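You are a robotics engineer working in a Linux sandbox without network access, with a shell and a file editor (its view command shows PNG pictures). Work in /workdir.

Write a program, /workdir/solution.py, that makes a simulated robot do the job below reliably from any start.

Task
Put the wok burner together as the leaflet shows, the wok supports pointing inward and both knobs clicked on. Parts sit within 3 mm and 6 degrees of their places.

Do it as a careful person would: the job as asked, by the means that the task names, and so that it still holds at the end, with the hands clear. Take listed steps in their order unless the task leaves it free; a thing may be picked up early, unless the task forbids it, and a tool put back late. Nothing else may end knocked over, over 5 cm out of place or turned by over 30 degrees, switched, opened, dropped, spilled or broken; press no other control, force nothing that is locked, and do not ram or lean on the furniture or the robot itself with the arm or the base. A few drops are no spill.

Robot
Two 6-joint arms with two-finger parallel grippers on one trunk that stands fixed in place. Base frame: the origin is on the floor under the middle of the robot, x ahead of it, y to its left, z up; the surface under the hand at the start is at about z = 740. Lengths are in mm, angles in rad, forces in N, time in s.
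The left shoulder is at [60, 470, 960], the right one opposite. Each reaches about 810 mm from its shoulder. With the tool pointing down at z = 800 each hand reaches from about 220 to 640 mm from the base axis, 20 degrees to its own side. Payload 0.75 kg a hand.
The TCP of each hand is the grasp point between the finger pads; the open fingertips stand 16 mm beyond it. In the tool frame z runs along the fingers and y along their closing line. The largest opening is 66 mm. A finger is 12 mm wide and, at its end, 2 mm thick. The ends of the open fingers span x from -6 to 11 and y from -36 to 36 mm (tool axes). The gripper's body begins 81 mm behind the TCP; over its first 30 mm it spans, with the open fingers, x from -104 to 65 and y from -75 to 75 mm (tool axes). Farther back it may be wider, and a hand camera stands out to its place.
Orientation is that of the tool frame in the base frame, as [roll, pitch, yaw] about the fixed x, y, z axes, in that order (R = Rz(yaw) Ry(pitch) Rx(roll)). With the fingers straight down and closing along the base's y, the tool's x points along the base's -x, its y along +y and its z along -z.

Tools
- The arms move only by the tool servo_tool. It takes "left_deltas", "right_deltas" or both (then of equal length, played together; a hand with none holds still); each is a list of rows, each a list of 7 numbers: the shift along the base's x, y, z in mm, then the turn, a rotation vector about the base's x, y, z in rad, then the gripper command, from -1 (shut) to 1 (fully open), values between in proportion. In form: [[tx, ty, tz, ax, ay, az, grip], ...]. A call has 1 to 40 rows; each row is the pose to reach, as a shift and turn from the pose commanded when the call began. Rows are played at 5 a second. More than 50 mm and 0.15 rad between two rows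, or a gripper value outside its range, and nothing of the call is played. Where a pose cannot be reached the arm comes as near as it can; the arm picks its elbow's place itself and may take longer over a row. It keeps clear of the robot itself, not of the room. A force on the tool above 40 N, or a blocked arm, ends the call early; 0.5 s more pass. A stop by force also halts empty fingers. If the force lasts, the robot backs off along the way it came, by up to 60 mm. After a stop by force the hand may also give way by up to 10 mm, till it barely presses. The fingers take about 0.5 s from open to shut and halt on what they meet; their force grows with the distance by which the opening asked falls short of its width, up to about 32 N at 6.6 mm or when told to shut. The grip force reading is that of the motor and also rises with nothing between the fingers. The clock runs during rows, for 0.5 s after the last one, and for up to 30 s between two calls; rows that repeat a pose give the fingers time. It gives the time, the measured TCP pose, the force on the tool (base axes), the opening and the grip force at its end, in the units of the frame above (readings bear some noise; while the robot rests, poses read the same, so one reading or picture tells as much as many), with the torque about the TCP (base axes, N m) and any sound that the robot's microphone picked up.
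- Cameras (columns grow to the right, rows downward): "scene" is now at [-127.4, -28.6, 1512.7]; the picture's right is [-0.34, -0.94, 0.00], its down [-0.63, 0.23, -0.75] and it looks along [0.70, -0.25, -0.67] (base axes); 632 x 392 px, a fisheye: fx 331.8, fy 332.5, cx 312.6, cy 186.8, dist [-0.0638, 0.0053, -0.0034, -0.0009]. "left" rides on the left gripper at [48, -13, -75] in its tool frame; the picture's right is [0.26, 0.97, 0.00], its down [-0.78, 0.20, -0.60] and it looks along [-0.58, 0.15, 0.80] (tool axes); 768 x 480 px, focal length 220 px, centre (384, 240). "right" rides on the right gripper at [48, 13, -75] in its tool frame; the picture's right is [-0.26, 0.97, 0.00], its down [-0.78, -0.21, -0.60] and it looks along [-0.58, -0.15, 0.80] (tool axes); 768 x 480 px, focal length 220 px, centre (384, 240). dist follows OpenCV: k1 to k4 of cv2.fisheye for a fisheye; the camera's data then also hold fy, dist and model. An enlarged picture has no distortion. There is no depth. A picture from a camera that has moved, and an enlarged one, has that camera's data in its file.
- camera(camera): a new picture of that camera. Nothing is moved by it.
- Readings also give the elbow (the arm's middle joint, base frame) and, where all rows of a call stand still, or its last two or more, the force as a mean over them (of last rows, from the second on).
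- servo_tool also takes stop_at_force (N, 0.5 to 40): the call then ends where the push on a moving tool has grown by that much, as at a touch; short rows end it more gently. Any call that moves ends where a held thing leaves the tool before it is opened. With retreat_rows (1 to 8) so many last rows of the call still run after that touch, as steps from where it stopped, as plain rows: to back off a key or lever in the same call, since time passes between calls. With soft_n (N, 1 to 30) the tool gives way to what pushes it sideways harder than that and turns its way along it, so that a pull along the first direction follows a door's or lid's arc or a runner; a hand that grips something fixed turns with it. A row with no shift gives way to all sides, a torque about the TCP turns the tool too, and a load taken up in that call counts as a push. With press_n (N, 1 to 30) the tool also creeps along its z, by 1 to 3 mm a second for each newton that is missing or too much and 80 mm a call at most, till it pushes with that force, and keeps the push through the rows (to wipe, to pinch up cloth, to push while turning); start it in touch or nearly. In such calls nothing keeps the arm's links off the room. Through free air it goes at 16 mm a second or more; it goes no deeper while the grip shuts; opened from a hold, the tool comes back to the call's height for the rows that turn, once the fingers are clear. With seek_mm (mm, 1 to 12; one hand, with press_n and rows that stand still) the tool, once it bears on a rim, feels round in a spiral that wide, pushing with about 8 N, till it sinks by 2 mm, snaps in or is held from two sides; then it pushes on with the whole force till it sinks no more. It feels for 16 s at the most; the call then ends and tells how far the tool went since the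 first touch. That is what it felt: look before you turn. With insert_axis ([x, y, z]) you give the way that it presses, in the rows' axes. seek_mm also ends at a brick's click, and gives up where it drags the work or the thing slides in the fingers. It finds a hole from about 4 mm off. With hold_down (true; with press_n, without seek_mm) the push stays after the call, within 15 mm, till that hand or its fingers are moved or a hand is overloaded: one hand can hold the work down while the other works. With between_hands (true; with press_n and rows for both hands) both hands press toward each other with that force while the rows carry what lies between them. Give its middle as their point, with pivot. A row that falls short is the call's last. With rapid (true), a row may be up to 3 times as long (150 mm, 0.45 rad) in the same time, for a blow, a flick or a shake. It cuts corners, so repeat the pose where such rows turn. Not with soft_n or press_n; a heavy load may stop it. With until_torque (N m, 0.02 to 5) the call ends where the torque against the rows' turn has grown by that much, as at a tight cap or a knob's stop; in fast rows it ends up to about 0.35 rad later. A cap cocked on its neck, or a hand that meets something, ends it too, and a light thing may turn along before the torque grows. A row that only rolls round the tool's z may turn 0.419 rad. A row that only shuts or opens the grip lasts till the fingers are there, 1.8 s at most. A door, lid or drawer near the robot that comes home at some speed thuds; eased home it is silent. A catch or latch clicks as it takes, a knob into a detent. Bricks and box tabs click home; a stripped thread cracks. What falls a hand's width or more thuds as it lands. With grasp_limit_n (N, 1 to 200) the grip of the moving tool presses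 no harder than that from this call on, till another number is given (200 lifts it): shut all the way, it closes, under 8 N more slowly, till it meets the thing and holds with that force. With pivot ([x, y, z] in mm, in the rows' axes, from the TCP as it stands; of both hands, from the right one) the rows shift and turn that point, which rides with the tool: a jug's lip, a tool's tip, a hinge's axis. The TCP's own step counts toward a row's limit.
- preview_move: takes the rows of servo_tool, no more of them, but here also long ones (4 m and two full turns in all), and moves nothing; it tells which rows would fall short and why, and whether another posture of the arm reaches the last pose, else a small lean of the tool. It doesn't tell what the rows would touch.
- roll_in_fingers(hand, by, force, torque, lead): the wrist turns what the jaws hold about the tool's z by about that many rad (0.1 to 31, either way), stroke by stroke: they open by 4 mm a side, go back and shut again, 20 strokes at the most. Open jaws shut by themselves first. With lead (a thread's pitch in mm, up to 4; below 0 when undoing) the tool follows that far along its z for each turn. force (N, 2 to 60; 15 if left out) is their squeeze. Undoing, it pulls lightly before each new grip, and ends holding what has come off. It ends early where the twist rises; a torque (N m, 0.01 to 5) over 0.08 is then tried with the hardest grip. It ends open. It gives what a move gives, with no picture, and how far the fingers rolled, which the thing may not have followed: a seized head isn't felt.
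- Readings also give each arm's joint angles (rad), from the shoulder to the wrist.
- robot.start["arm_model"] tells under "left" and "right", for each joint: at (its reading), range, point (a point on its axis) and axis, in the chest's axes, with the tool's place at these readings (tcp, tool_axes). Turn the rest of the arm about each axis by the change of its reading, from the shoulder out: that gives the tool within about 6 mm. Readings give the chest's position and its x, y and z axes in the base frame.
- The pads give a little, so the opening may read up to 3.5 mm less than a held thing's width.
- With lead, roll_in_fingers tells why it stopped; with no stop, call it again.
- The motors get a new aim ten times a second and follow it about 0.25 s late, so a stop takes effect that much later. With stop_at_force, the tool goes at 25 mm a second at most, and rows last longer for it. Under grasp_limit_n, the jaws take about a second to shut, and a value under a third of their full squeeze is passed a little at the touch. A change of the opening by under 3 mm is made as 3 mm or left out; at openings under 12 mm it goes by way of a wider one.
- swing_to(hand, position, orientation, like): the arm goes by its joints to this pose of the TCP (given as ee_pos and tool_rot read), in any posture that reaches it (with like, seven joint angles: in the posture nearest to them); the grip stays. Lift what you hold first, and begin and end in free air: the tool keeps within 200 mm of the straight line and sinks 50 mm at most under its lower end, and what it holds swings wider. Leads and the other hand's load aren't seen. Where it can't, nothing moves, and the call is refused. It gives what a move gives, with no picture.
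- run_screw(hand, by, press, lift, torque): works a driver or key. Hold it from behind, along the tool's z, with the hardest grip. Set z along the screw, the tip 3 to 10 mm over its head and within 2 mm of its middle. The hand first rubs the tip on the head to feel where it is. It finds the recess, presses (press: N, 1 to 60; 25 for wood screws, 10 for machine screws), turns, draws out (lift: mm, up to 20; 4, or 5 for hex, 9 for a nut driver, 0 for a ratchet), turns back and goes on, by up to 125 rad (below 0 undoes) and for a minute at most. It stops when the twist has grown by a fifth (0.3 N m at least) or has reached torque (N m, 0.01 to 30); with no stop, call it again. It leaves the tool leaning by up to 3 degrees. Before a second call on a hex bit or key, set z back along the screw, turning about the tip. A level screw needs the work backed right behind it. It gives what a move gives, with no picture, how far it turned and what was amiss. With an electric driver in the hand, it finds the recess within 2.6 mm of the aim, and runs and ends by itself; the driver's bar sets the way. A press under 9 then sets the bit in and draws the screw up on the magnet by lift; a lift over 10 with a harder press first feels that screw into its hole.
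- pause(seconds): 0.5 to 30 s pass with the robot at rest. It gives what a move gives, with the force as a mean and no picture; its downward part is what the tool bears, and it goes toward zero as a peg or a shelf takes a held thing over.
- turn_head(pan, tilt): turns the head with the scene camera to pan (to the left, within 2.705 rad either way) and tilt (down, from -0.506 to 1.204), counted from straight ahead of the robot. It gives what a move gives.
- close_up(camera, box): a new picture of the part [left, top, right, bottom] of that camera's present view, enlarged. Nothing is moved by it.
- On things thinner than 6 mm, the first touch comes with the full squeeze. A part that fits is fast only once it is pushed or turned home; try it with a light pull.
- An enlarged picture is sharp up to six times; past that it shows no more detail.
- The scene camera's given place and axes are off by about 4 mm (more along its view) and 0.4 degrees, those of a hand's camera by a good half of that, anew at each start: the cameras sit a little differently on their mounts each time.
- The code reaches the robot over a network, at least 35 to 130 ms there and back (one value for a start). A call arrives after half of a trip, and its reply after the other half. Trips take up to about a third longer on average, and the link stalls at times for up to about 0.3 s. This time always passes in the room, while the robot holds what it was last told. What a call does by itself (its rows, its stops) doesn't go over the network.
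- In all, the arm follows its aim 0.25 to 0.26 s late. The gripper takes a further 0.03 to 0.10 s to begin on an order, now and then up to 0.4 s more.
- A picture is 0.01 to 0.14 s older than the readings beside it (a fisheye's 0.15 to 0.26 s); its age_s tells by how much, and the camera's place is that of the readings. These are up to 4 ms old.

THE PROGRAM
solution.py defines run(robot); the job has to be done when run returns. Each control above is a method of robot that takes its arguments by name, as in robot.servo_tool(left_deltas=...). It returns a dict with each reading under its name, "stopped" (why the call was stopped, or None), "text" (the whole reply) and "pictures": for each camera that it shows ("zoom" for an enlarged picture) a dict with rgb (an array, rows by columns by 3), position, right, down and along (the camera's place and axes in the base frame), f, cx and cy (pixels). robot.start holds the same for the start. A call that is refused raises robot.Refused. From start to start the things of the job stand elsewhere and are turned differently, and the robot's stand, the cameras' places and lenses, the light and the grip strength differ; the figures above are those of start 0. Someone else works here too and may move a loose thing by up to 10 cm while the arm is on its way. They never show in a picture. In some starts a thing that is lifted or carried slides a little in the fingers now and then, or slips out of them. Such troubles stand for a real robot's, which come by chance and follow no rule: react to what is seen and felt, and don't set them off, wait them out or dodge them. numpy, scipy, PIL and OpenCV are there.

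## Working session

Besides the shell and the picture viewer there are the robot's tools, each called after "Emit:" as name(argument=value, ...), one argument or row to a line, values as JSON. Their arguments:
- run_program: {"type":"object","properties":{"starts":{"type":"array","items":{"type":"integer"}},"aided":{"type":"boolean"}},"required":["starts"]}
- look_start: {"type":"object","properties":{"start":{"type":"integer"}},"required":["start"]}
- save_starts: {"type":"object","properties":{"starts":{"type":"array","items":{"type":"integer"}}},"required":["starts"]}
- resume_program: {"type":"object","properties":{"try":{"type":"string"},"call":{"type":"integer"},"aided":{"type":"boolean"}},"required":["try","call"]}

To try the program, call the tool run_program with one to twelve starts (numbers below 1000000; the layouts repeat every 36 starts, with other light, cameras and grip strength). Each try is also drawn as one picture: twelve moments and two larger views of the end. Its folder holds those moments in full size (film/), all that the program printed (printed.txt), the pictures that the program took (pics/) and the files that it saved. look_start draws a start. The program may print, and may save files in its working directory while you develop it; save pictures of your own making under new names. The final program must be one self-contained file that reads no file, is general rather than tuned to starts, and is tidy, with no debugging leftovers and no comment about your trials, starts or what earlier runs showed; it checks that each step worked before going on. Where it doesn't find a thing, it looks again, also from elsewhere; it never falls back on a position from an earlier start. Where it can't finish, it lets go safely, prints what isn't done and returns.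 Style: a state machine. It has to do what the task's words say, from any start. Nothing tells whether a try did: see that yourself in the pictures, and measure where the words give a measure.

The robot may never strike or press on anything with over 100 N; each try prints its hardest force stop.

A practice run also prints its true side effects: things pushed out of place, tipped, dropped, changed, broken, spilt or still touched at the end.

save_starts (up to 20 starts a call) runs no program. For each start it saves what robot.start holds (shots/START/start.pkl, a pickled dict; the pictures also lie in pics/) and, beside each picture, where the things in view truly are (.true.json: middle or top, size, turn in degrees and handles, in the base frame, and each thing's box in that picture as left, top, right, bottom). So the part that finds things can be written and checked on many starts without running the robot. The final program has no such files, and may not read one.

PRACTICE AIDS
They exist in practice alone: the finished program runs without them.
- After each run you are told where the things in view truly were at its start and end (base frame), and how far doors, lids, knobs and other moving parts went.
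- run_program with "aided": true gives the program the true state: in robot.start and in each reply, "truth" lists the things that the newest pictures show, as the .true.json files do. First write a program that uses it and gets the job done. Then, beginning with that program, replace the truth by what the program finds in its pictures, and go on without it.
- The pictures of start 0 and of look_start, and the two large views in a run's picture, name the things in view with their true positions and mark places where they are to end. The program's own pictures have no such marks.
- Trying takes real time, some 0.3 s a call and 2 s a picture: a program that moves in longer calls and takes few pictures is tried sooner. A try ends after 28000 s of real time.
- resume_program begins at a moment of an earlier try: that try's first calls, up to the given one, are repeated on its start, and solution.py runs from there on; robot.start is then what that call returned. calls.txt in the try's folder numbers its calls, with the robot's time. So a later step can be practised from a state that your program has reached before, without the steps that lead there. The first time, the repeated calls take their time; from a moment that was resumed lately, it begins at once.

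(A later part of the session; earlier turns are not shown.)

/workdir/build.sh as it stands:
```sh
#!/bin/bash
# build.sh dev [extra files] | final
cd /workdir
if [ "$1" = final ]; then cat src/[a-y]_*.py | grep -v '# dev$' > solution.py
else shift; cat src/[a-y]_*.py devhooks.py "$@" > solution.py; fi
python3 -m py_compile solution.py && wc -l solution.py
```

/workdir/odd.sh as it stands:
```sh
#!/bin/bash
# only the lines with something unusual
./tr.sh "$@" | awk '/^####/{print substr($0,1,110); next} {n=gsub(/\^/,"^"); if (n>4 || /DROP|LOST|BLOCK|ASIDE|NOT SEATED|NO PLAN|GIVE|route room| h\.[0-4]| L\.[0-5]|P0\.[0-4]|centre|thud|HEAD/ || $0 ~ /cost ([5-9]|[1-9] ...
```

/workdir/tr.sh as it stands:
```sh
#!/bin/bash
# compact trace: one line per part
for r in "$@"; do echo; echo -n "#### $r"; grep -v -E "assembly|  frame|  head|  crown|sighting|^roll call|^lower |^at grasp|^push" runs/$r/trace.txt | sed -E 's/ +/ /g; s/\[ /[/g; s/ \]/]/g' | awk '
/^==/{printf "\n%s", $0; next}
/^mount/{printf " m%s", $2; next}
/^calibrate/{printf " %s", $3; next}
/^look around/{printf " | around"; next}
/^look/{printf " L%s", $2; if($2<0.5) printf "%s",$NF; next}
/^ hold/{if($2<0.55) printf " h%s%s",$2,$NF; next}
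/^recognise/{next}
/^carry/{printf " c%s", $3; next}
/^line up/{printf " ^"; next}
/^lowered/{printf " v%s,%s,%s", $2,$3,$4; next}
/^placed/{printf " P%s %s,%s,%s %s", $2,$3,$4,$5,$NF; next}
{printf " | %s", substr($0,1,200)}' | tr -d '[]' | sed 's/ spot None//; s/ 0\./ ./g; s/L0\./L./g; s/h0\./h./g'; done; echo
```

Emit:
run_program(
  starts=[116,117,118,119,120,121,122,123,124,125,126,127],
)

```text
start 116: the program ran to its end; ended at 752 s after 529 calls; force stops 0; side effects: none; picture: runs/035_start116/film.png
truly, at the start (base frame, mm): enamel drip pan middle [529.0, -209.0, 749.0], turned -96.0 degrees; burner head middle [379.0, 257.0, 767.0], turned -179.0 degrees; small flame cap middle [280.0, -1.0, 752.0], turned -118.0 degrees; small flame cap middle [401.0, -245.0, 752.0], turned 106.0 degrees; small flame cap middle [351.0, -216.0, 752.0], turned -139.0 degrees; small flame cap middle [339.0, -146.0, 752.0], turned -152.0 degrees; small flame cap middle [377.0, -447.0, 752.0], turned 77.0 degrees; small flame cap middle [659.0, -472.0, 752.0], turned -54.0 degrees; large flame cap middle [482.0, -389.0, 752.0], turned 179.0 degrees; wind ring middle [574.0, 335.0, 770.0], turned 178.0 degrees; wok support middle [362.0, -310.0, 757.0], turned -153.0 degrees; wok support middle [603.0, -340.0, 757.0], turned -23.0 degrees; wok support middle [398.0, 452.0, 757.0], turned -141.0 degrees; wok support middle [653.0, 489.0, 757.0], turned -26.0 degrees; red valve knob middle [340.0, 366.0, 751.0], turned 84.0 degrees; black valve knob middle [425.0, 369.0, 751.0], turned -114.0 degrees
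truly, at the end (base frame, mm): enamel drip pan middle [456.0, 6.0, 773.0], turned -77.0 degrees; burner head middle [456.0, 5.0, 794.0], turned -150.0 degrees; small flame cap middle [455.0, 52.0, 818.0], turned 174.0 degrees; small flame cap middle [456.0, -40.0, 818.0], turned -170.0 degrees; small flame cap middle [416.0, -17.0, 818.0], turned -52.0 degrees; small flame cap middle [496.0, -17.0, 818.0], turned -40.0 degrees; small flame cap middle [416.0, 28.0, 818.0], turned -137.0 degrees; small flame cap middle [495.0, 28.0, 818.0], turned 21.0 degrees; large flame cap middle [456.0, 5.0, 818.0], turned -76.0 degrees; wind ring middle [457.0, 6.0, 794.0], turned 128.0 degrees; wok support middle [384.0, -68.0, 827.0], turned -135.0 degrees; wok support middle [529.0, -68.0, 827.0], turned -45.0 degrees; wok support middle [529.0, 78.0, 827.0], turned 45.0 degrees; wok support middle [384.0, 78.0, 827.0], turned 135.0 degrees; red valve knob middle [332.0, 39.0, 782.0], turned -46.0 degrees; black valve knob middle [332.0, -29.0, 782.0], turned -104.0 degrees

start 117: the program ran to its end; ended at 728 s after 516 calls; force stops 0; side effects: none; picture: runs/035_start117/film.png
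truly, at the start (base frame, mm): enamel drip pan middle [632.0, -242.0, 749.0], turned -100.0 degrees; burner head middle [391.0, 204.0, 767.0], turned -80.0 degrees; small flame cap middle [507.0, -362.0, 752.0], turned 5.0 degrees; small flame cap middle [447.0, -231.0, 752.0], turned 71.0 degrees; small flame cap middle [331.0, -212.0, 752.0], turned -146.0 degrees; small flame cap middle [317.0, -88.0, 752.0], turned 90.0 degrees; small flame cap middle [322.0, 86.0, 752.0], turned -176.0 degrees; small flame cap middle [394.0, -234.0, 752.0], turned -111.0 degrees; large flame cap middle [390.0, -323.0, 752.0], turned -52.0 degrees; wind ring middle [586.0, 263.0, 770.0], turned -86.0 degrees; wok support middle [473.0, -418.0, 757.0], turned 15.0 degrees; wok support middle [620.0, -426.0, 757.0], turned -118.0 degrees; wok support middle [577.0, 486.0, 757.0], turned 94.0 degrees; wok support middle [369.0, 330.0, 757.0], turned -3.0 degrees; red valve knob middle [410.0, 484.0, 751.0], turned 140.0 degrees; black valve knob middle [496.0, 403.0, 751.0], turned 114.0 degrees
truly, at the end (base frame, mm): enamel drip pan middle [507.0, 5.0, 773.0], turned -82.0 degrees; burner head middle [506.0, 5.0, 794.0], turned -149.0 degrees; small flame cap middle [466.0, 27.0, 818.0], turned -14.0 degrees; small flame cap middle [505.0, 50.0, 818.0], turned 21.0 degrees; small flame cap middle [466.0, -18.0, 818.0], turned 144.0 degrees; small flame cap middle [546.0, -18.0, 818.0], turned 143.0 degrees; small flame cap middle [545.0, 27.0, 818.0], turned 93.0 degrees; small flame cap middle [506.0, -42.0, 818.0], turned -155.0 degrees; large flame cap middle [505.0, 4.0, 818.0], turned -122.0 degrees; wind ring middle [506.0, 4.0, 794.0], turned -142.0 degrees;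 wok support middle [578.0, -67.0, 827.0], turned -45.0 degrees; wok support middle [433.0, -68.0, 827.0], turned -135.0 degrees; wok support middle [579.0, 77.0, 827.0], turned 44.0 degrees; wok support middle [433.0, 77.0, 827.0], turned 135.0 degrees; red valve knob middle [382.0, 39.0, 782.0], turned 95.0 degrees; black valve knob middle [382.0, -29.0, 782.0], turned 65.0 degrees

start 118: the program ran to its end; ended at 878 s after 601 calls; force stops 0; side effects: none; picture: runs/035_start118/film.png
truly, at the start (base frame, mm): enamel drip pan middle [529.0, -313.0, 749.0], turned -88.0 degrees; burner head middle [355.0, 107.0, 767.0], turned -90.0 degrees; small flame cap middle [352.0, -262.0, 752.0], turned 95.0 degrees; small flame cap middle [386.0, -313.0, 752.0], turned -81.0 degrees; small flame cap middle [557.0, -495.0, 752.0], turned -24.0 degrees; small flame cap middle [342.0, -441.0, 752.0], turned 99.0 degrees; small flame cap middle [263.0, -297.0, 752.0], turned -62.0 degrees; small flame cap middle [672.0, -504.0, 752.0], turned 124.0 degrees; large flame cap middle [714.0, -442.0, 752.0], turned -151.0 degrees; wind ring middle [541.0, 119.0, 770.0], turned -91.0 degrees; wok support middle [442.0, -490.0, 757.0], turned -56.0 degrees; wok support middle [544.0, -557.0, 757.0], turned -7.0 degrees; wok support middle [545.0, 401.0, 757.0], turned 23.0 degrees; wok support middle [487.0, 291.0, 757.0], turned -7.0 degrees; red valve knob middle [386.0, 329.0, 751.0], turned -113.0 degrees; black valve knob middle [265.0, 15.0, 751.0], turned -92.0 degrees
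truly, at the end (base frame, mm): enamel drip pan middle [457.0, -95.0, 773.0], turned -83.0 degrees; burner head middle [456.0, -96.0, 794.0], turned -89.0 degrees; small flame cap middle [455.0, -50.0, 818.0], turned 51.0 degrees; small flame cap middle [416.0, -73.0, 818.0], turned -95.0 degrees; small flame cap middle [496.0, -118.0, 818.0], turned 79.0 degrees; small flame cap middle [457.0, -142.0, 818.0], turned 157.0 degrees; small flame cap middle [417.0, -119.0, 818.0], turned -155.0 degrees; small flame cap middle [495.0, -73.0, 818.0], turned 172.0 degrees; large flame cap middle [456.0, -96.0, 818.0], turned -93.0 degrees; wind ring middle [456.0, -94.0, 794.0], turned -67.0 degrees; wok support middle [529.0, -23.0, 827.0], turned 45.0 degrees; wok support middle [529.0, -168.0, 827.0], turned -45.0 degrees; wok support middle [383.0, -22.0, 827.0], turned 135.0 degrees; wok support middle [383.0, -167.0, 827.0], turned -135.0 degrees; red valve knob middle [332.0, -61.0, 782.0], turned -43.0 degrees; black valve knob middle [332.0, -129.0, 782.0], turned 36.0 degrees

start 119: the program ran to its end; ended at 722 s after 516 calls; force stops 0; side effects: none; picture: runs/035_start119/film.png
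truly, at the start (base frame, mm): enamel drip pan middle [586.0, -250.0, 749.0], turned -93.0 degrees; burner head middle [441.0, 148.0, 767.0], turned -163.0 degrees; small flame cap middle [334.0, -158.0, 752.0], turned -115.0 degrees; small flame cap middle [550.0, -396.0, 752.0], turned 81.0 degrees; small flame cap middle [609.0, -492.0, 752.0], turned 5.0 degrees; small flame cap middle [458.0, -332.0, 752.0], turned 160.0 degrees; small flame cap middle [319.0, -84.0, 752.0], turned -33.0 degrees; small flame cap middle [604.0, -394.0, 752.0], turned -99.0 degrees; large flame cap middle [337.0, -417.0, 752.0], turned -17.0 degrees; wind ring middle [701.0, 340.0, 770.0], turned -56.0 degrees; wok support middle [354.0, -248.0, 757.0], turned 106.0 degrees; wok support middle [370.0, -520.0, 757.0], turned -132.0 degrees; wok support middle [467.0, 436.0, 757.0], turned -110.0 degrees; wok support middle [496.0, 322.0, 757.0], turned 117.0 degrees; red valve knob middle [376.0, 251.0, 751.0], turned 80.0 degrees; black valve knob middle [333.0, 134.0, 751.0], turned -33.0 degrees
truly, at the end (base frame, mm): enamel drip pan middle [507.0, -45.0, 773.0], turned -68.0 degrees; burner head middle [505.0, -45.0, 794.0], turned 151.0 degrees; small flame cap middle [466.0, -68.0, 818.0], turned -44.0 degrees; small flame cap middle [465.0, -22.0, 818.0], turned 131.0 degrees; small flame cap middle [545.0, -21.0, 818.0], turned 85.0 degrees; small flame cap middle [506.0, -91.0, 818.0], turned -110.0 degrees; small flame cap middle [505.0, 1.0, 818.0], turned 8.0 degrees; small flame cap middle [545.0, -68.0, 818.0], turned 2.0 degrees; large flame cap middle [506.0, -44.0, 818.0], turned 108.0 degrees; wind ring middle [506.0, -44.0, 794.0], turned -84.0 degrees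; wok support middle [579.0, -118.0, 827.0], turned -44.0 degrees; wok support middle [433.0, -117.0, 827.0], turned -135.0 degrees; wok support middle [579.0, 28.0, 827.0], turned 44.0 degrees; wok support middle [434.0, 28.0, 827.0], turned 135.0 degrees; red valve knob middle [382.0, -11.0, 782.0], turned 165.0 degrees; black valve knob middle [382.0, -79.0, 782.0], turned 43.0 degrees

start 120: the program ran to its end; ended at 720 s after 514 calls; force stops 0; side effects: none; picture: runs/035_start120/film.png
truly, at the start (base frame, mm): enamel drip pan middle [524.0, -265.0, 749.0], turned 2.0 degrees; burner head middle [326.0, 238.0, 767.0], turned -90.0 degrees; small flame cap middle [341.0, -277.0, 752.0], turned -74.0 degrees; small flame cap middle [408.0, -278.0, 752.0], turned -157.0 degrees; small flame cap middle [488.0, -412.0, 752.0], turned -138.0 degrees; small flame cap middle [393.0, -194.0, 752.0], turned 118.0 degrees; small flame cap middle [504.0, -465.0, 752.0], turned -10.0 degrees; small flame cap middle [406.0, -350.0, 752.0], turned -101.0 degrees; large flame cap middle [306.0, -194.0, 752.0], turned 108.0 degrees; wind ring middle [536.0, 256.0, 770.0], turned 4.0 degrees; wok support middle [384.0, -453.0, 757.0], turned 167.0 degrees; wok support middle [607.0, -431.0, 757.0], turned 10.0 degrees; wok support middle [511.0, 424.0, 757.0], turned 57.0 degrees; wok support middle [755.0, 395.0, 757.0], turned 176.0 degrees; red valve knob middle [415.0, 477.0, 751.0], turned -77.0 degrees; black valve knob middle [305.0, 396.0, 751.0], turned 142.0 degrees
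truly, at the end (base frame, mm): enamel drip pan middle [456.0, 4.0, 773.0], turned 45.0 degrees; burner head middle [455.0, 4.0, 794.0], turned -31.0 degrees; small flame cap middle [415.0, -18.0, 819.0], turned 15.0 degrees; small flame cap middle [416.0, 27.0, 819.0], turned -66.0 degrees; small flame cap middle [495.0, 26.0, 818.0], turned -8.0 degrees; small flame cap middle [456.0, 50.0, 818.0], turned -151.0 degrees; small flame cap middle [495.0, -19.0, 818.0], turned 55.0 degrees; small flame cap middle [454.0, -42.0, 818.0], turned -3.0 degrees; large flame cap middle [455.0, 4.0, 818.0], turned 171.0 degrees; wind ring middle [455.0, 3.0, 794.0], turned -37.0 degrees; wok support middle [528.0, -69.0, 827.0], turned -47.0 degrees; wok support middle [383.0, 77.0, 827.0], turned 133.0 degrees; wok support middle [529.0, 76.0, 827.0], turned 45.0 degrees; wok support middle [382.0, -69.0, 827.0], turned -135.0 degrees; red valve knob middle [332.0, 39.0, 782.0], turned -166.0 degrees; black valve knob middle [331.0, -29.0, 782.0], turned -98.0 degrees

start 121: the program ran to its end; ended at 897 s after 610 calls; force stops 0; side effects: none; picture: runs/035_start121/film.png
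truly, at the start (base frame, mm): enamel drip pan middle [641.0, -319.0, 749.0], turned -104.0 degrees; burner head middle [480.0, 120.0, 767.0], turned -81.0 degrees; small flame cap middle [496.0, -307.0, 752.0], turned 115.0 degrees; small flame cap middle [422.0, -411.0, 752.0], turned 37.0 degrees; small flame cap middle [482.0, -550.0, 752.0], turned -163.0 degrees; small flame cap middle [530.0, -455.0, 752.0], turned -141.0 degrees; small flame cap middle [406.0, -339.0, 752.0], turned -67.0 degrees; small flame cap middle [389.0, -530.0, 752.0], turned 156.0 degrees; large flame cap middle [417.0, -273.0, 752.0], turned 90.0 degrees; wind ring middle [649.0, 122.0, 770.0], turned -176.0 degrees; wok support middle [606.0, -496.0, 757.0], turned -26.0 degrees; wok support middle [735.0, -556.0, 757.0], turned 88.0 degrees; wok support middle [452.0, 356.0, 757.0], turned -111.0 degrees; wok support middle [367.0, 114.0, 757.0], turned 96.0 degrees; red valve knob middle [590.0, 363.0, 751.0], turned -31.0 degrees; black valve knob middle [475.0, 235.0, 751.0], turned -102.0 degrees
truly, at the end (base frame, mm): enamel drip pan middle [556.0, -95.0, 773.0], turned -83.0 degrees; burner head middle [555.0, -95.0, 794.0], turned -150.0 degrees; small flame cap middle [595.0, -72.0, 818.0], turned 65.0 degrees; small flame cap middle [556.0, -142.0, 818.0], turned 13.0 degrees; small flame cap middle [595.0, -119.0, 818.0], turned 133.0 degrees; small flame cap middle [555.0, -49.0, 818.0], turned -127.0 degrees; small flame cap middle [515.0, -73.0, 818.0], turned -141.0 degrees; small flame cap middle [516.0, -119.0, 818.0], turned 127.0 degrees; large flame cap middle [555.0, -96.0, 818.0], turned 41.0 degrees; wind ring middle [555.0, -94.0, 794.0], turned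 116.0 degrees; wok support middle [629.0, -168.0, 827.0], turned -45.0 degrees; wok support middle [629.0, -22.0, 827.0], turned 45.0 degrees; wok support middle [483.0, -167.0, 827.0], turned -135.0 degrees; wok support middle [483.0, -22.0, 827.0], turned 135.0 degrees; red valve knob middle [432.0, -61.0, 782.0], turned -16.0 degrees; black valve knob middle [432.0, -129.0, 782.0], turned -31.0 degrees

start 122: the program ran to its end; ended at 688 s after 499 calls; force stops 0; side effects: none; picture: runs/035_start122/film.png
truly, at the start (base frame, mm): enamel drip pan middle [347.0, -259.0, 749.0], turned -99.0 degrees; burner head middle [314.0, 213.0, 767.0], turned -82.0 degrees; small flame cap middle [218.0, -258.0, 752.0], turned -135.0 degrees; small flame cap middle [233.0, -111.0, 752.0], turned 168.0 degrees; small flame cap middle [232.0, -512.0, 752.0], turned 66.0 degrees; small flame cap middle [223.0, -181.0, 752.0], turned -80.0 degrees; small flame cap middle [451.0, -510.0, 752.0], turned -158.0 degrees; small flame cap middle [242.0, -454.0, 752.0], turned -64.0 degrees; large flame cap middle [340.0, -515.0, 752.0], turned -121.0 degrees; wind ring middle [501.0, 231.0, 770.0], turned -4.0 degrees; wok support middle [549.0, -421.0, 757.0], turned -20.0 degrees; wok support middle [261.0, -404.0, 757.0], turned -179.0 degrees; wok support middle [499.0, 395.0, 757.0], turned -66.0 degrees; wok support middle [258.0, 324.0, 757.0], turned -17.0 degrees; red valve knob middle [346.0, 321.0, 751.0], turned -20.0 degrees; black valve knob middle [321.0, 390.0, 751.0], turned -104.0 degrees
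truly, at the end (base frame, mm): enamel drip pan middle [406.0, -44.0, 773.0], turned -119.0 degrees; burner head middle [406.0, -44.0, 794.0], turned -30.0 degrees; small flame cap middle [365.0, -22.0, 818.0], turned 93.0 degrees; small flame cap middle [405.0, 2.0, 818.0], turned 65.0 degrees; small flame cap middle [366.0, -68.0, 818.0], turned 76.0 degrees; small flame cap middle [445.0, -21.0, 818.0], turned 149.0 degrees; small flame cap middle [445.0, -67.0, 818.0], turned 27.0 degrees; small flame cap middle [406.0, -90.0, 818.0], turned 85.0 degrees; large flame cap middle [405.0, -45.0, 818.0], turned -145.0 degrees; wind ring middle [407.0, -45.0, 794.0], turned -49.0 degrees; wok support middle [333.0, -118.0, 827.0], turned -135.0 degrees; wok support middle [479.0, -117.0, 827.0], turned -45.0 degrees; wok support middle [333.0, 28.0, 827.0], turned 135.0 degrees; wok support middle [478.0, 29.0, 827.0], turned 45.0 degrees; red valve knob middle [282.0, -11.0, 782.0], turned -30.0 degrees; black valve knob middle [282.0, -79.0, 782.0], turned -13.0 degrees

start 123: the program ran to its end; ended at 771 s after 543 calls; force stops 0; side effects: none; picture: runs/035_start123/film.png
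truly, at the start (base frame, mm): enamel drip pan middle [545.0, -384.0, 749.0], turned 110.0 degrees; burner head middle [337.0, 85.0, 767.0], turned 154.0 degrees; small flame cap middle [381.0, -328.0, 752.0], turned -180.0 degrees; small flame cap middle [364.0, -416.0, 752.0], turned 99.0 degrees; small flame cap middle [317.0, -296.0, 752.0], turned 156.0 degrees; small flame cap middle [285.0, -190.0, 752.0], turned -106.0 degrees; small flame cap middle [402.0, -477.0, 752.0], turned 54.0 degrees; small flame cap middle [457.0, -547.0, 752.0], turned 88.0 degrees; large flame cap middle [335.0, -613.0, 752.0], turned -148.0 degrees; wind ring middle [537.0, 92.0, 770.0], turned -82.0 degrees; wok support middle [595.0, -579.0, 757.0], turned 39.0 degrees; wok support middle [512.0, -558.0, 757.0], turned -81.0 degrees; wok support middle [326.0, 313.0, 757.0], turned -140.0 degrees; wok support middle [702.0, 200.0, 757.0], turned 133.0 degrees; red valve knob middle [320.0, 206.0, 751.0], turned -65.0 degrees; black valve knob middle [489.0, 252.0, 751.0], turned -8.0 degrees
truly, at the end (base frame, mm): enamel drip pan middle [457.0, -144.0, 773.0], turned 142.0 degrees; burner head middle [456.0, -146.0, 794.0], turned 90.0 degrees; small flame cap middle [496.0, -123.0, 818.0], turned -167.0 degrees; small flame cap middle [416.0, -169.0, 818.0], turned 128.0 degrees; small flame cap middle [456.0, -192.0, 818.0], turned 176.0 degrees; small flame cap middle [496.0, -169.0, 818.0], turned -20.0 degrees; small flame cap middle [456.0, -100.0, 818.0], turned 99.0 degrees; small flame cap middle [417.0, -123.0, 818.0], turned 83.0 degrees; large flame cap middle [456.0, -146.0, 818.0], turned -78.0 degrees; wind ring middle [456.0, -145.0, 794.0], turned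 -133.0 degrees; wok support middle [529.0, -72.0, 827.0], turned 45.0 degrees; wok support middle [384.0, -72.0, 827.0], turned 135.0 degrees; wok support middle [528.0, -218.0, 827.0], turned -45.0 degrees; wok support middle [384.0, -218.0, 827.0], turned -135.0 degrees; red valve knob middle [332.0, -111.0, 782.0], turned -125.0 degrees; black valve knob middle [332.0, -179.0, 782.0], turned -139.0 degrees

start 124: the program ran to its end; ended at 781 s after 573 calls; force stops 0; side effects: none; picture: runs/035_start124/film.png
truly, at the start (base frame, mm): enamel drip pan middle [567.0, -321.0, 749.0], turned -90.0 degrees; burner head middle [394.0, 150.0, 767.0], turned -87.0 degrees; small flame cap middle [708.0, -254.0, 752.0], turned -91.0 degrees; small flame cap middle [414.0, -263.0, 752.0], turned -51.0 degrees; small flame cap middle [422.0, -375.0, 752.0], turned -113.0 degrees; small flame cap middle [369.0, -483.0, 752.0], turned 56.0 degrees; small flame cap middle [352.0, -273.0, 752.0], turned 111.0 degrees; small flame cap middle [677.0, -314.0, 752.0], turned -105.0 degrees; large flame cap middle [543.0, -583.0, 752.0], turned -35.0 degrees; wind ring middle [578.0, 155.0, 770.0], turned -105.0 degrees; wok support middle [461.0, -533.0, 757.0], turned 35.0 degrees; wok support middle [740.0, -449.0, 757.0], turned 119.0 degrees; wok support middle [728.0, 314.0, 757.0], turned -37.0 degrees; wok support middle [484.0, 391.0, 757.0], turned -94.0 degrees; red valve knob middle [411.0, 350.0, 751.0], turned 142.0 degrees; black valve knob middle [583.0, 325.0, 751.0], turned -123.0 degrees
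truly, at the end (base frame, mm): enamel drip pan middle [507.0, -95.0, 773.0], turned -57.0 degrees; burner head middle [506.0, -95.0, 794.0], turned -150.0 degrees; small flame cap middle [466.0, -119.0, 818.0], turned -44.0 degrees; small flame cap middle [545.0, -118.0, 818.0], turned -150.0 degrees; small flame cap middle [505.0, -50.0, 818.0], turned -152.0 degrees; small flame cap middle [505.0, -142.0, 818.0], turned 112.0 degrees; small flame cap middle [466.0, -72.0, 818.0], turned 13.0 degrees; small flame cap middle [545.0, -73.0, 818.0], turned -81.0 degrees; large flame cap middle [505.0, -96.0, 818.0], turned 95.0 degrees; wind ring middle [506.0, -95.0, 794.0], turned -77.0 degrees; wok support middle [579.0, -22.0, 827.0], turned 44.0 degrees; wok support middle [434.0, -168.0, 827.0], turned -135.0 degrees; wok support middle [578.0, -168.0, 827.0], turned -45.0 degrees; wok support middle [434.0, -23.0, 827.0], turned 135.0 degrees; red valve knob middle [382.0, -61.0, 782.0], turned -151.0 degrees; black valve knob middle [382.0, -129.0, 782.0], turned -123.0 degrees

start 125: the program ran to its end; ended at 999 s after 679 calls; force stops 0; side effects: none; picture: runs/035_start125/film.png
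truly, at the start (base frame, mm): enamel drip pan middle [483.0, -382.0, 749.0], turned -90.0 degrees; burner head middle [280.0, 92.0, 767.0], turned -94.0 degrees; small flame cap middle [291.0, -4.0, 752.0], turned -87.0 degrees; small flame cap middle [356.0, -618.0, 752.0], turned -124.0 degrees; small flame cap middle [351.0, -551.0, 752.0], turned -69.0 degrees; small flame cap middle [432.0, -495.0, 752.0], turned 56.0 degrees; small flame cap middle [501.0, -538.0, 752.0], turned 106.0 degrees; small flame cap middle [355.0, -317.0, 752.0], turned -69.0 degrees; large flame cap middle [209.0, -250.0, 752.0], turned -141.0 degrees; wind ring middle [474.0, 108.0, 770.0], turned 90.0 degrees; wok support middle [232.0, -503.0, 757.0], turned 128.0 degrees; wok support middle [334.0, -414.0, 757.0], turned -90.0 degrees; wok support middle [666.0, 267.0, 757.0], turned 137.0 degrees; wok support middle [477.0, 321.0, 757.0], turned 173.0 degrees; red valve knob middle [278.0, 230.0, 751.0], turned 139.0 degrees; black valve knob middle [260.0, 320.0, 751.0], turned 36.0 degrees
truly, at the end (base frame, mm): enamel drip pan middle [407.0, -145.0, 773.0], turned -40.0 degrees; burner head middle [406.0, -145.0, 794.0], turned -91.0 degrees; small flame cap middle [366.0, -167.0, 819.0], turned 6.0 degrees; small flame cap middle [407.0, -99.0, 818.0], turned -60.0 degrees; small flame cap middle [447.0, -123.0, 818.0], turned -10.0 degrees; small flame cap middle [445.0, -168.0, 818.0], turned 174.0 degrees; small flame cap middle [367.0, -121.0, 819.0], turned 116.0 degrees; small flame cap middle [406.0, -191.0, 818.0], turned -41.0 degrees; large flame cap middle [406.0, -145.0, 818.0], turned 58.0 degrees; wind ring middle [406.0, -144.0, 794.0], turned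 60.0 degrees; wok support middle [334.0, -217.0, 827.0], turned -135.0 degrees; wok support middle [479.0, -72.0, 827.0], turned 45.0 degrees; wok support middle [333.0, -73.0, 827.0], turned 135.0 degrees; wok support middle [478.0, -219.0, 827.0], turned -44.0 degrees; red valve knob middle [282.0, -111.0, 782.0], turned 111.0 degrees; black valve knob middle [282.0, -179.0, 782.0], turned -19.0 degrees

start 126: the program ran to its end; ended at 881 s after 593 calls; force stops 0; side effects: none; picture: runs/035_start126/film.png
truly, at the start (base frame, mm): enamel drip pan middle [501.0, -368.0, 749.0], turned -87.0 degrees; burner head middle [302.0, 129.0, 767.0], turned -159.0 degrees; small flame cap middle [280.0, -298.0, 752.0], turned -50.0 degrees; small flame cap middle [262.0, -447.0, 752.0], turned -175.0 degrees; small flame cap middle [276.0, -539.0, 752.0], turned 157.0 degrees; small flame cap middle [230.0, -507.0, 752.0], turned -180.0 degrees; small flame cap middle [577.0, -104.0, 752.0], turned 45.0 degrees; small flame cap middle [334.0, -492.0, 752.0], turned -18.0 degrees; large flame cap middle [422.0, -594.0, 752.0], turned 71.0 degrees; wind ring middle [504.0, 65.0, 770.0], turned -89.0 degrees; wok support middle [254.0, -625.0, 757.0], turned 63.0 degrees; wok support middle [632.0, -496.0, 757.0], turned -156.0 degrees; wok support middle [606.0, 218.0, 757.0], turned 84.0 degrees; wok support middle [440.0, 322.0, 757.0], turned 41.0 degrees; red valve knob middle [319.0, 232.0, 751.0], turned 74.0 degrees; black valve knob middle [260.0, 283.0, 751.0], turned -65.0 degrees
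truly, at the end (base frame, mm): enamel drip pan middle [406.0, -145.0, 773.0], turned -44.0 degrees; burner head middle [405.0, -145.0, 794.0], turned 150.0 degrees; small flame cap middle [445.0, -122.0, 818.0], turned -45.0 degrees; small flame cap middle [405.0, -191.0, 818.0], turned -120.0 degrees; small flame cap middle [406.0, -99.0, 818.0], turned -132.0 degrees; small flame cap middle [365.0, -167.0, 818.0], turned -135.0 degrees; small flame cap middle [445.0, -168.0, 818.0], turned 111.0 degrees; small flame cap middle [365.0, -122.0, 818.0], turned 118.0 degrees; large flame cap middle [405.0, -145.0, 818.0], turned 79.0 degrees; wind ring middle [406.0, -145.0, 794.0], turned -150.0 degrees; wok support middle [333.0, -218.0, 827.0], turned -135.0 degrees; wok support middle [479.0, -72.0, 827.0], turned 45.0 degrees; wok support middle [333.0, -72.0, 827.0], turned 134.0 degrees; wok support middle [478.0, -218.0, 827.0], turned -45.0 degrees; red valve knob middle [282.0, -111.0, 782.0], turned 154.0 degrees; black valve knob middle [282.0, -179.0, 782.0], turned -119.0 degrees

start 127: the program ran to its end; ended at 682 s after 503 calls; force stops 0; side effects: none; picture: runs/035_start127/film.png
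truly, at the start (base frame, mm): enamel drip pan middle [491.0, -255.0, 749.0], turned -89.0 degrees; burner head middle [300.0, 176.0, 767.0], turned 16.0 degrees; small flame cap middle [219.0, -383.0, 752.0], turned 170.0 degrees; small flame cap middle [356.0, -250.0, 752.0], turned 100.0 degrees; small flame cap middle [565.0, -397.0, 752.0], turned 68.0 degrees; small flame cap middle [218.0, 45.0, 752.0], turned -17.0 degrees; small flame cap middle [554.0, -23.0, 752.0], turned -136.0 degrees; small flame cap middle [443.0, -372.0, 752.0], turned 168.0 degrees; large flame cap middle [243.0, -209.0, 752.0], turned 149.0 degrees; wind ring middle [491.0, 192.0, 770.0], turned -99.0 degrees; wok support middle [326.0, -401.0, 757.0], turned 177.0 degrees; wok support middle [385.0, -498.0, 757.0], turned 115.0 degrees; wok support middle [568.0, 348.0, 757.0], turned -50.0 degrees; wok support middle [375.0, 403.0, 757.0], turned -111.0 degrees; red valve knob middle [306.0, 398.0, 751.0], turned 40.0 degrees; black valve knob middle [279.0, 325.0, 751.0], turned -63.0 degrees
truly, at the end (base frame, mm): enamel drip pan middle [407.0, -45.0, 773.0], turned -63.0 degrees; burner head middle [406.0, -45.0, 794.0], turned -90.0 degrees; small flame cap middle [406.0, -91.0, 818.0], turned -85.0 degrees; small flame cap middle [406.0, 1.0, 818.0], turned -165.0 degrees; small flame cap middle [367.0, -22.0, 818.0], turned 74.0 degrees; small flame cap middle [446.0, -68.0, 818.0], turned -68.0 degrees; small flame cap middle [366.0, -68.0, 818.0], turned 172.0 degrees; small flame cap middle [446.0, -23.0, 818.0], turned -92.0 degrees; large flame cap middle [406.0, -46.0, 818.0], turned 50.0 degrees; wind ring middle [406.0, -44.0, 794.0], turned -114.0 degrees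; wok support middle [333.0, -118.0, 827.0], turned -135.0 degrees; wok support middle [478.0, -118.0, 827.0], turned -45.0 degrees; wok support middle [333.0, 27.0, 827.0], turned 135.0 degrees; wok support middle [478.0, 27.0, 827.0], turned 45.0 degrees; red valve knob middle [282.0, -11.0, 782.0], turned -104.0 degrees; black valve knob middle [282.0, -79.0, 782.0], turned -172.0 degrees
```

```bash
cd /workdir && W=420 ./odd.sh $(ls runs | grep ^035); cat runs/035_*/printed.txt | head
```

```text
#### 035_start116 | frame .90 451.5 8.8 -0.30 | leaflet .50 243.8 -66.5 11.10 #1 m0.99 .87 .90 m0.99 .89 .82
== small cap left 276.2 3.6 seat 1 lean 10.00 cost .26 L.81 L.80 h.47#68 c0.08 h.51#70 ^ ^ v-0.5,-0.,1.6 | true up 1.55 1.54 1.09 | true up 1.54 .16 .22 P0.72 -0.4,-0.1,0.2 #75
== wind ring left 571.5 338. seat 0 lean 10.00 cost .03 L.84 L.85 c0.01 ^ ^ v1.,0.6,1.2 | centre .4 1.5 .8 .00 | centre .3 1.7 .8 .00 | centre -0.1 1.8 1. -0.00 | centre -0.3 1.7 .9 .00 P0.64 -0.5,1.1,-0.5 #95
== wok support left 378.4 441.9 seat 0 lean 30.00 cost 3.23 L.99 L.00#97 | LOST
== wok support left 459. 411.1 seat 0 lean 25.00 cost 3.10 L.99 L.99 c0.44 ^ ^ v-0.1,-0.2,-1. P0.92 -0.1,-0.2,-0.9 #108 | NOT SEATED L.91 L.91 | centre .1 .3 -0.9 .15 P0.90 .3,0.3,-0.8 #112
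#### 035_start117 | frame .79 503.5 1.9 -0.29 | leaflet .50 226.2 80.9 -2.31 #1 m0.98 .89 .88 m0.99 .89 .84
== drip pan right 626.2 -244.8 seat 0 lean 25.61 cost .10 L.00#9 | LOST
== large cap right 385.3 -323.8 seat 0 lean 30.00 cost 1.28 L.90 L.84 c0.00 ^ ^ ^ ^ ^ ^ v-0.3,0.7,0.1 P0.82 -0.1,0.2,-0. #41
== wind ring left 583.8 258.3 seat 0 lean 15.00 cost .17 L.72 L.75 c0.07 ^ ^ h.54#98 v2.2,-1.1,-0.4 | centre -0.2 -0.1 1.4 -0.00 P0.76 .2,-0.1,0.4 #100
== wok support right 491.4 -412.3 seat 3 lean 40.00 cost 5.25 L.99 L1.00 c1.80 ^ ^ v-0.2,0.7,-0.7 P1.00 -0.2,0.7,-1. #132
#### 035_start118 | frame .88 455.2 -96.7 -0.31 | leaflet .50 252.7 22.3 -5.25 #1 m0.99 .82 .84 m0.99 .83 .85
== burner head right 316. 44.1 seat 0 lean 15.00 cost 1.00 L.00#21 | LOST
== burner head left 342.4 138.8 seat None spot 316. 44.1 lean 10.00 cost 5.40 L.92 L.91 | set down -0.5 -0.7 .3
== small cap right 338.9 -440. seat 4 lean 5.00 cost .33 L.74 L.75 c0.02 h.47#89 ^ h.49#90 ^ v-0.3,0.2,0.8 | true up 2.84 .38 .70 P0.71 .2,-0.2,0.1 #93
== wind ring left 541. 116.9 seat 0 lean 25.00 cost 3.78 L.70 L.80 c1.12 ^ ^ v1.1,0.,-0.1 | centre .9 .1 . .00 P0.88 -0.1,1.5,0.2 #111
#### 035_start119 | frame .87 499.2 -43.9 .18 | leaflet .50 238.9 1.3 -9.47 #1 m0.99 .87 .90 m0.98 .80 .83
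== wind ring left 695.6 342.8 seat 0 lean 20.00 cost 2.03 L.82 L.90 c0.94 ^ ^ v0.2,-1.1,0.2 | centre -0.2 -1.1 .2 .00 | centre .3 .4 .7 .00 P0.92 .2,0.7,0.3 #98
== wok support left 452. 415.9 seat 0 lean 50.00 cost 6.79 L.97 L.99 c1.31 ^ ^ v0.2,-0.2,0.2 P0.95 -0.2,-0.9,-0.2 #130
#### 035_start120 | frame .85 458.2 9.1 -0.21 | leaflet .50 252.7 -18.5 -0.99 #1 m0.97 .87 .88 m0.99 .82 .81
== drip pan right 522.4 -258. seat 0 lean 23.16 cost .13 L.79 L.75 c0.05 ^ ^ ^ ^ ^ ^ v1.,0.1,0.8 P0.82 .8,0.2,0.4 #20
== burner head left 329.3 241.7 seat 0 lean 25.00 cost 1.98 L.00#21 | LOST
== wok support left 735. 400.2 seat 2 lean 50.00 cost 6.56 L.96 L.99 c1.21 ^ ^ v0.1,0.5,-0.3 P0.87 .3,0.4,-0.5 #133
#### 035_start121 | frame .88 566. -92.3 .33 | leaflet .50 254.1 44.1 -9.33 #1 m0.99 .86 .85 m0.99 .91 .91
== burner head left 488.2 121.6 seat None spot 385.3 26.7 lean 10.00 cost 5.35 L.92 L.94 | set down -0.3 .1 -1.
== wind ring left 656.9 125. seat None spot 496.8 107.3 lean 40.00 cost 19.27 L.75 L.87 | set down 2.9 1.6 2.5
== wind ring right 496.8 107.3 seat None spot 639.4 -331.9 lean 60.00 cost 14.08 L.71 L.70 | BLOCKED descend not round the part
== wind ring right 498.2 102.9 seat None spot 659.3 -311.8 lean 55.00 cost 14.49 L.82 L.88 | set down 2.7 -0.7 2.5
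== wind ring right 659.3 -311.8 seat 0 lean 10.00 cost .11 L.80 L.82 c0.02 ^ ^ v0.7,-1.5,1.3 | centre 1.1 -1.2 1. .00 | centre .1 . .9 -0.00 P0.89 .,1.,0.5 #107
== wok support right 751.5 -529.1 seat None spot 446.8 -233. lean 45.00 cost 16.96 L.99 L1.00 | set down .2 -2.2 .5
== wok support right 446.8 -233. seat 0 lean 55.00 cost 8.63 L.98 L.93 c2.26 ^ ^ v1.,-0.5,0.2 P0.97 1.,-0.7,-0.2 #148
#### 035_start122 | frame .90 411.1 -44.5 .10 | leaflet .50 211.1 -106.3 4.04 #1 m0.99 .79 .87 m1.00 .92 .87
== wind ring left 505.8 231.8 seat 0 lean 10.00 cost .04 L.77 L.80 c0.01 ^ ^ v1.,1.4,0.3 | centre 1.1 .9 .4 .00 | centre .8 .6 .6 .00 P0.83 .7,0.4,0.3 #91
#### 035_start123 | frame .93 450.3 -139.9 -0.17 | leaflet .50 253. 57.7 6.93 #1 m0.99 .86 .84 m0.99 .90 .87
== small cap right 311.6 -290.2 seat 5 lean 5.00 cost .30 L.74 L.75 c0.01 h.49#69 ^ ^ v0.1,-0.4,1.2 P0.68 -0.1,-0.2,0.1 #72
== wok support left 679.7 221.8 seat None spot 330.9 80.5 lean 35.00 cost 5.70 L.97 L.99 | set down -0.3 1.2 -0.2
#### 035_start124 | frame .89 503.5 -92.1 .50 | leaflet .50 262.1 24.8 5.05 #1 m0.99 .87 .91 m0.96 .90 .89
== wind ring right 353.8 106.6 seat 0 lean 15.00 cost .26 L.81 L.91 c0.00 ^ ^ v2.3,-0.,0.9 | centre 2.3 .9 .1 .00 | centre .7 -1.3 -0.1 .00 | centre .7 -0.6 -0.1 -0.00 P0.96 .6,0.2,0.2 #103
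== wok support left 740.8 303.4 seat None spot 362.1 66.6 lean 40.00 cost 7.72 L.99 L.99 | set down -0. -1.2 -0.8
#### 035_start125 | frame .92 406.4 -149.1 .02 | leaflet .50 209. 94.2 -1.18 #1 m0.99 .86 .89 m0.99 .91 .80
== wind ring left 474.2 103.5 seat None spot 338.3 50.9 lean 10.00 cost 2.00 L.54 L.54 | set down 1.5 -1.5 1.5
== wok support right 218.7 -489.3 seat 2 lean 20.00 cost 5.16 L.92 L.93 | !! stopped in row 4 (right hand): the held thing left the tool | BLOCKED grip stopped in row 4 (right hand): the held thing left the tool | DROP OUT gap .00 | LOST
== wok support right 210.4 -481.2 seat 2 lean 15.00 cost 14.10 L.96 L.94 c0.06 | !! stopped in row 10 (right hand): the held thing left the tool | BLOCKED carry stopped in row 10 (right hand): the held thing left the tool | DROP OUT gap .00 | LOST m1.00 .88 .84 m0.99 .84 .60
== wok support right 257.1 -488.1 seat None spot 388.6 -486. lean 115.00 cost 19.39 L.97 L.97 | set down .7 1.1 -0.3
== wok support right 388.6 -486.1 seat None spot 408. -406.1 lean 75.00 cost 11.22 L.99 L1.00 | set down -0.8 -0.9 -0.2
#### 035_start126 | frame .89 414.4 -149.5 .17 | leaflet .50 265.1 -77.1 .37 #1 m0.99 .87 .89 m0.99 .87 .85
== small cap right 348.1 -502. seat 0 lean 5.00 cost .51 L.00#38 | LOST
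== wind ring right 285.8 50.1 seat 0 lean 10.00 cost .00 L.56 L.75 c0.00 ^ ^ v0.,0.1,0.6 P0.92 .4,0.5,0.3 #102
#### 035_start127 | frame .92 400.3 -51.5 .02 | leaflet .50 244.8 33.3 -4.26 #1 m0.99 .89 .91 m1.00 .92 .87
== small cap right 213.7 38.5 seat 1 lean 15.00 cost .85 L.89 L.79 c0.31 h.48#61 ^ h.53#62 ^ v-0.3,0.,0.3 P0.66 -0.2,0.2,0.4 #64
== wind ring left 484.9 185.7 seat 0 lean 15.00 cost .06 L.77 L.84 c0.00 ^ ^ v2.1,-1.1,1.1 | centre .8 -0.1 1.4 -0.00 P0.93 .1,0.9,0.5 #90
```

```bash
cd /workdir && grep -n "== wok support right \[\?218\|== wok support" runs/035_start125/trace.txt | head; awk '/== wok support right.*218/{f=1} f{print; n++} n>60{exit}' runs/035_start125/trace.txt | cut -c1-230
```

```text
368:== wok support right [ 335.7 -443.8] seat 0 spot None lean 15.00 cost 1.68
392:== wok support left [647.5 279.3] seat 1 spot None lean 15.00 cost 1.01
416:== wok support left [451.3 318.6] seat None spot [326.3  30.9] lean 5.00 cost 4.08
425:== wok support right [326.3  30.9] seat 3 spot None lean 5.00 cost 1.53
449:== wok support right [ 218.7 -489.3] seat 2 spot None lean 20.00 cost 5.16
461:== wok support right [ 210.4 -481.2] seat 2 spot None lean 15.00 cost 14.10
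481:== wok support right [ 257.1 -488.1] seat None spot [ 388.6 -486. ] lean 115.00 cost 19.39
490:== wok support right [ 388.6 -486.1] seat None spot [ 408.  -406.1] lean 75.00 cost 11.22
499:== wok support right [ 408.6 -409.1] seat 2 spot None lean 0.00 cost 1.07
501:== wok support right [ 409.7 -408.5] seat 2 spot None lean 0.00 cost 1.10
== wok support right [ 218.7 -489.3] seat 2 spot None lean 20.00 cost 5.16
recognise 0.92 0.92 [0. 0. 1.] 0.92
look 0.92 [-1.2  0.5  0. ] [ 1.  -0.2 45.2] [-7.3  2.4 -3.6 12.3 18.5 44.5] [ 1.9 -4.9  0.5] #123
look 0.93 [-0.  -0.  -0.1] [-0.1  0.5 19.7] [-7.2  2.9 -3.5 13.8 19.6 43.6] [ 2.4 -5.2  1. ] #124
at grasp [-0.1 -0.8  0.7]
!! stopped in row 4 (right hand): the held thing left the tool; the commanded pose is now the measured one
BLOCKED grip stopped in row 4 (right hand): the held thing left the tool; the commanded pose is now the measured one
DROP OUT gap 0.00
LOST
  sighting wok support 0.98 [ 210.4 -481.2  757. ] [0. 0. 1.] True #125
  sighting black knob 0.90 [259.5 314.3 751. ] [0. 0. 1.] True
  sighting red knob 0.92 [278.  225.2 751. ] [0. 0. 1.] True #126 #127
== wok support right [ 210.4 -481.2] seat 2 spot None lean 15.00 cost 14.10
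recognise 0.95 0.95 [0. 0. 1.] 0.80
look 0.96 [-0.3  1.3  0. ] [ 0.  -1.9 46.8] [-7.6  3.  -3.2 21.  18.  38.1] [ 2.6 -6.1  0.9] #128
look 0.94 [-0. -0.  0.] [ 0.   0.9 18.6] [-7.3  3.3 -3.3 19.7 19.5 39.1] [ 3.  -5.7  0.8] #129
at grasp [ 0.   0.2 -0. ]
  hold 0.87 gap 29.20 [-0.2 -0.1 -0.5] [-0.1  0.1  1.7] #130
carry cost 0.06
!! stopped in row 10 (right hand): the held thing left the tool; the commanded pose is now the measured one
BLOCKED carry stopped in row 10 (right hand): the held thing left the tool; the commanded pose is now the measured one
DROP OUT gap 0.00
LOST
  sighting wok support 0.97 [ 247.8 -502.3  755.3] [ 0.2 -1.   0. ] True #131
  sighting black knob 0.90 [259.5 314.3 751. ] [0. 0. 1.] True
  sighting red knob 0.92 [278.  225.2 751. ] [0. 0. 1.] True #132 #133
mount 1.00
calibrate left 0.88 [ 13.9  -6.6  -0.4 -23.6  64.5 -18.5] [ 9.7 -4.2 -0.4] [ 0.4 -1.2 -5. ] #134
calibrate left 0.84 [ 15.1  -6.9  -1.8 -20.   68.  -16.5] [ 8.1 -5.8 -0.3] [ 0.4 -1.2 -5. ] #135
mount 0.99
calibrate right 0.84 [-6.5  3.1 -3.7  8.  28.2 33. ] [ 3.2 -4.8  1.2] [-2.9 -0.4  1.1] #136
calibrate right 0.60 [-6.8  3.9 -2.2  5.  24.5 35.2] [ 3.3 -4.4  2.6] [-2.9 -0.4  1.1] #137
== wok support right [ 257.1 -488.1] seat None spot [ 388.6 -486. ] lean 115.00 cost 19.39
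recognise 0.97 0.97 [ 0.2 -1.   0. ] 0.14
look 0.97 [-0.7  0.   0.7] [ 2.4 -0.1 42.8] [-6.7  4.2 -4.7  5.2 26.3 35.8] [ 3.1 -4.7  1.2] #138
look 0.97 [-0.   0.1 -0. ] [ 0.3  0.3 28.3] [-7.5  5.4 -5.2  5.3 26.5 34.8] [ 2.8 -5.   1.3] #139
at grasp [-0.3  1.  -0.3]
  hold 0.95 gap 29.20 [-0.4  1.   0.5] [-0.2  0.2 -0.8] #140
  hold 0.93 gap 29.20 [ 0.   0.1 -0. ] [ 0.1 -0.   0.1] #141
set down [ 0.7  1.1 -0.3]
roll call [31.2 75.  61.1 94.8]
== wok support right [ 388.6 -486.1] seat None spot [ 408.  -406.1] lean 75.00 cost 11.22
recognise 0.99 0.99 [ 0.2 -1.   0. ] 1.55
look 0.99 [ 2.  -2.4  0.2] [-2.3  5.3 44.9] [-6.1  5.1 -4.2  6.4 26.6 35.4] [ 2.5 -4.7  1.5] #142
look 1.00 [-0. -0.  0.] [ 1.   1.2 27.4] [-6.   5.5 -4.2  6.4 26.6 35.4] [ 2.5 -4.6  1.4] #143
at grasp [ 0.  -0.6  0.3]
  hold 0.90 gap 29.20 [0.1 0.5 0.4] [ 0.1 -1.  -0.1] #144
  hold 0.87 gap 29.20 [0.  0.1 0. ] [ 0.   0.1 -0.2] #145
set down [-0.8 -0.9 -0.2]
roll call [31.1 41.6 62.1 94.8]
== wok support right [ 408.6 -409.1] seat 2 spot None lean 0.00 cost 1.07
recognise 0.56 0.98 [0. 0. 1.] 29.88 #146
== wok support right [ 409.7 -408.5] seat 2 spot None lean 0.00 cost 1.10
recognise 0.96 0.96 [0. 0. 1.] 0.02
look 0.96 [0.4 0.3 0. ] [ 0.2 -0.1 43.8] [-6.7  5.3 -4.9  9.3 24.7 34.7] [ 2.2 -4.9  1.3] #147
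look 0.97 [-0.  0.  0.] [-1.8 -0.4 27.7] [-6.9  5.3 -4.9  9.2 24.4 35. ] [ 2.2 -4.9  1.3] #148
at grasp [ 0.2 -0.1  0. ]
  hold 0.87 gap 29.20 [-0.5 -0.1 -0.2] [-0.2  0.2  0.1] #149
carry cost 0.02
  assembly 0.83 [-5.3  2.1 -3.   4.6 24.8 43.6] [ 2.4 -5.9  1.4] #150
  assembly 0.83 [-4.7  1.8 -3.7  2.3 25.4 46.2] [ 1.9 -6.1  1.6]
```

```bash
cd /workdir && awk '/== wind ring right.*496/{f=1} f{print; n++} n>22{exit}' runs/035_start121/trace.txt | cut -c1-230
```

```text
== wind ring right [496.8 107.3] seat None spot [ 639.4 -331.9] lean 60.00 cost 14.08
look 0.71 [-0.4 -3.5 -0. ] [-1.1  3.2 42.5] [  0.2  -4.    7.7  14.8 -16.7 -68.1] [10.2 -0.5  1.4] #89
look 0.70 [0.  0.1 0. ] [-1.4 -1.3 27.3] [ -0.5  -3.6   7.   15.2 -16.3 -69.3] [ 9.4 -1.9  1.3] #90
at grasp [-7.1 -1.9 -2.5]
BLOCKED descend not round the part
  sighting wind ring 0.21 [ 859.4 -276.5  770. ] [0. 0. 1.] True
  sighting wok support 0.97 [ 751.5 -529.1  757. ] [0. 0. 1.] True
  sighting wok support 0.97 [ 642.5 -504.4  757. ] [0. 0. 1.] True #91
  sighting wind ring 0.61 [498.2 102.9 770. ] [0. 0. 1.] True
  sighting wok support 0.90 [448.3 333.5 757. ] [0. 0. 1.] True
  sighting black knob 0.86 [481.4 235.9 751. ] [0. 0. 1.] True
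  sighting wok support 0.61 [371.6 139.4 757. ] [0. 0. 1.] True
  sighting red knob 0.86 [595.7 363.8 751. ] [0. 0. 1.] True #92 #93
== wind ring right [498.2 102.9] seat None spot [ 659.3 -311.8] lean 55.00 cost 14.49
look 0.82 [-0.3  0.2  0. ] [ 1.3 -0.3 43.7] [ -1.   -2.1   6.6  24.4 -20.4 -78.6] [ 9.5 -2.   0.3] #94
look 0.88 [0. 0. 0.] [-0.6 -0.  29.1] [ -0.9  -2.1   6.6  24.  -20.7 -78. ] [ 9.5 -1.9  0.4] #95
at grasp [-1.1  0.1 -1. ]
  hold 0.92 gap 3.10 [-4.  -5.1 -5.5] [ 1.1  4.  -3.4] #96
  hold 0.91 gap 2.80 [0.5 0.9 1.9] [ 0.8 -0.3  0.1] #97
set down [ 2.7 -0.7  2.5]
roll call [47.6 38.  35.8 78.3 27.9 38.5 25.  93.8]
== wind ring right [ 659.3 -311.8] seat 0 spot None lean 10.00 cost 0.11
look 0.80 [ 1.4  1.2 -0. ] [-1.3 -3.6 44.9] [ -2.4  -3.1   5.7  20.9 -20.3 -76.3] [ 8.7 -1.9  0.4] #98
```

```bash
cd /workdir && ./build.sh final && python3 chk.py && grep -c "dev$" solution.py; grep -n "print(\|open(\|truth" solution.py; cp solution.py final_035.py; md5sum solution.py
```

```text
2180 solution.py
stored never read []
undefined set()
long []
0
2169:                print(f"not done: {missing} x {kind.name}")
bbe302b57cce7fecacf994adc008192a  solution.py
```

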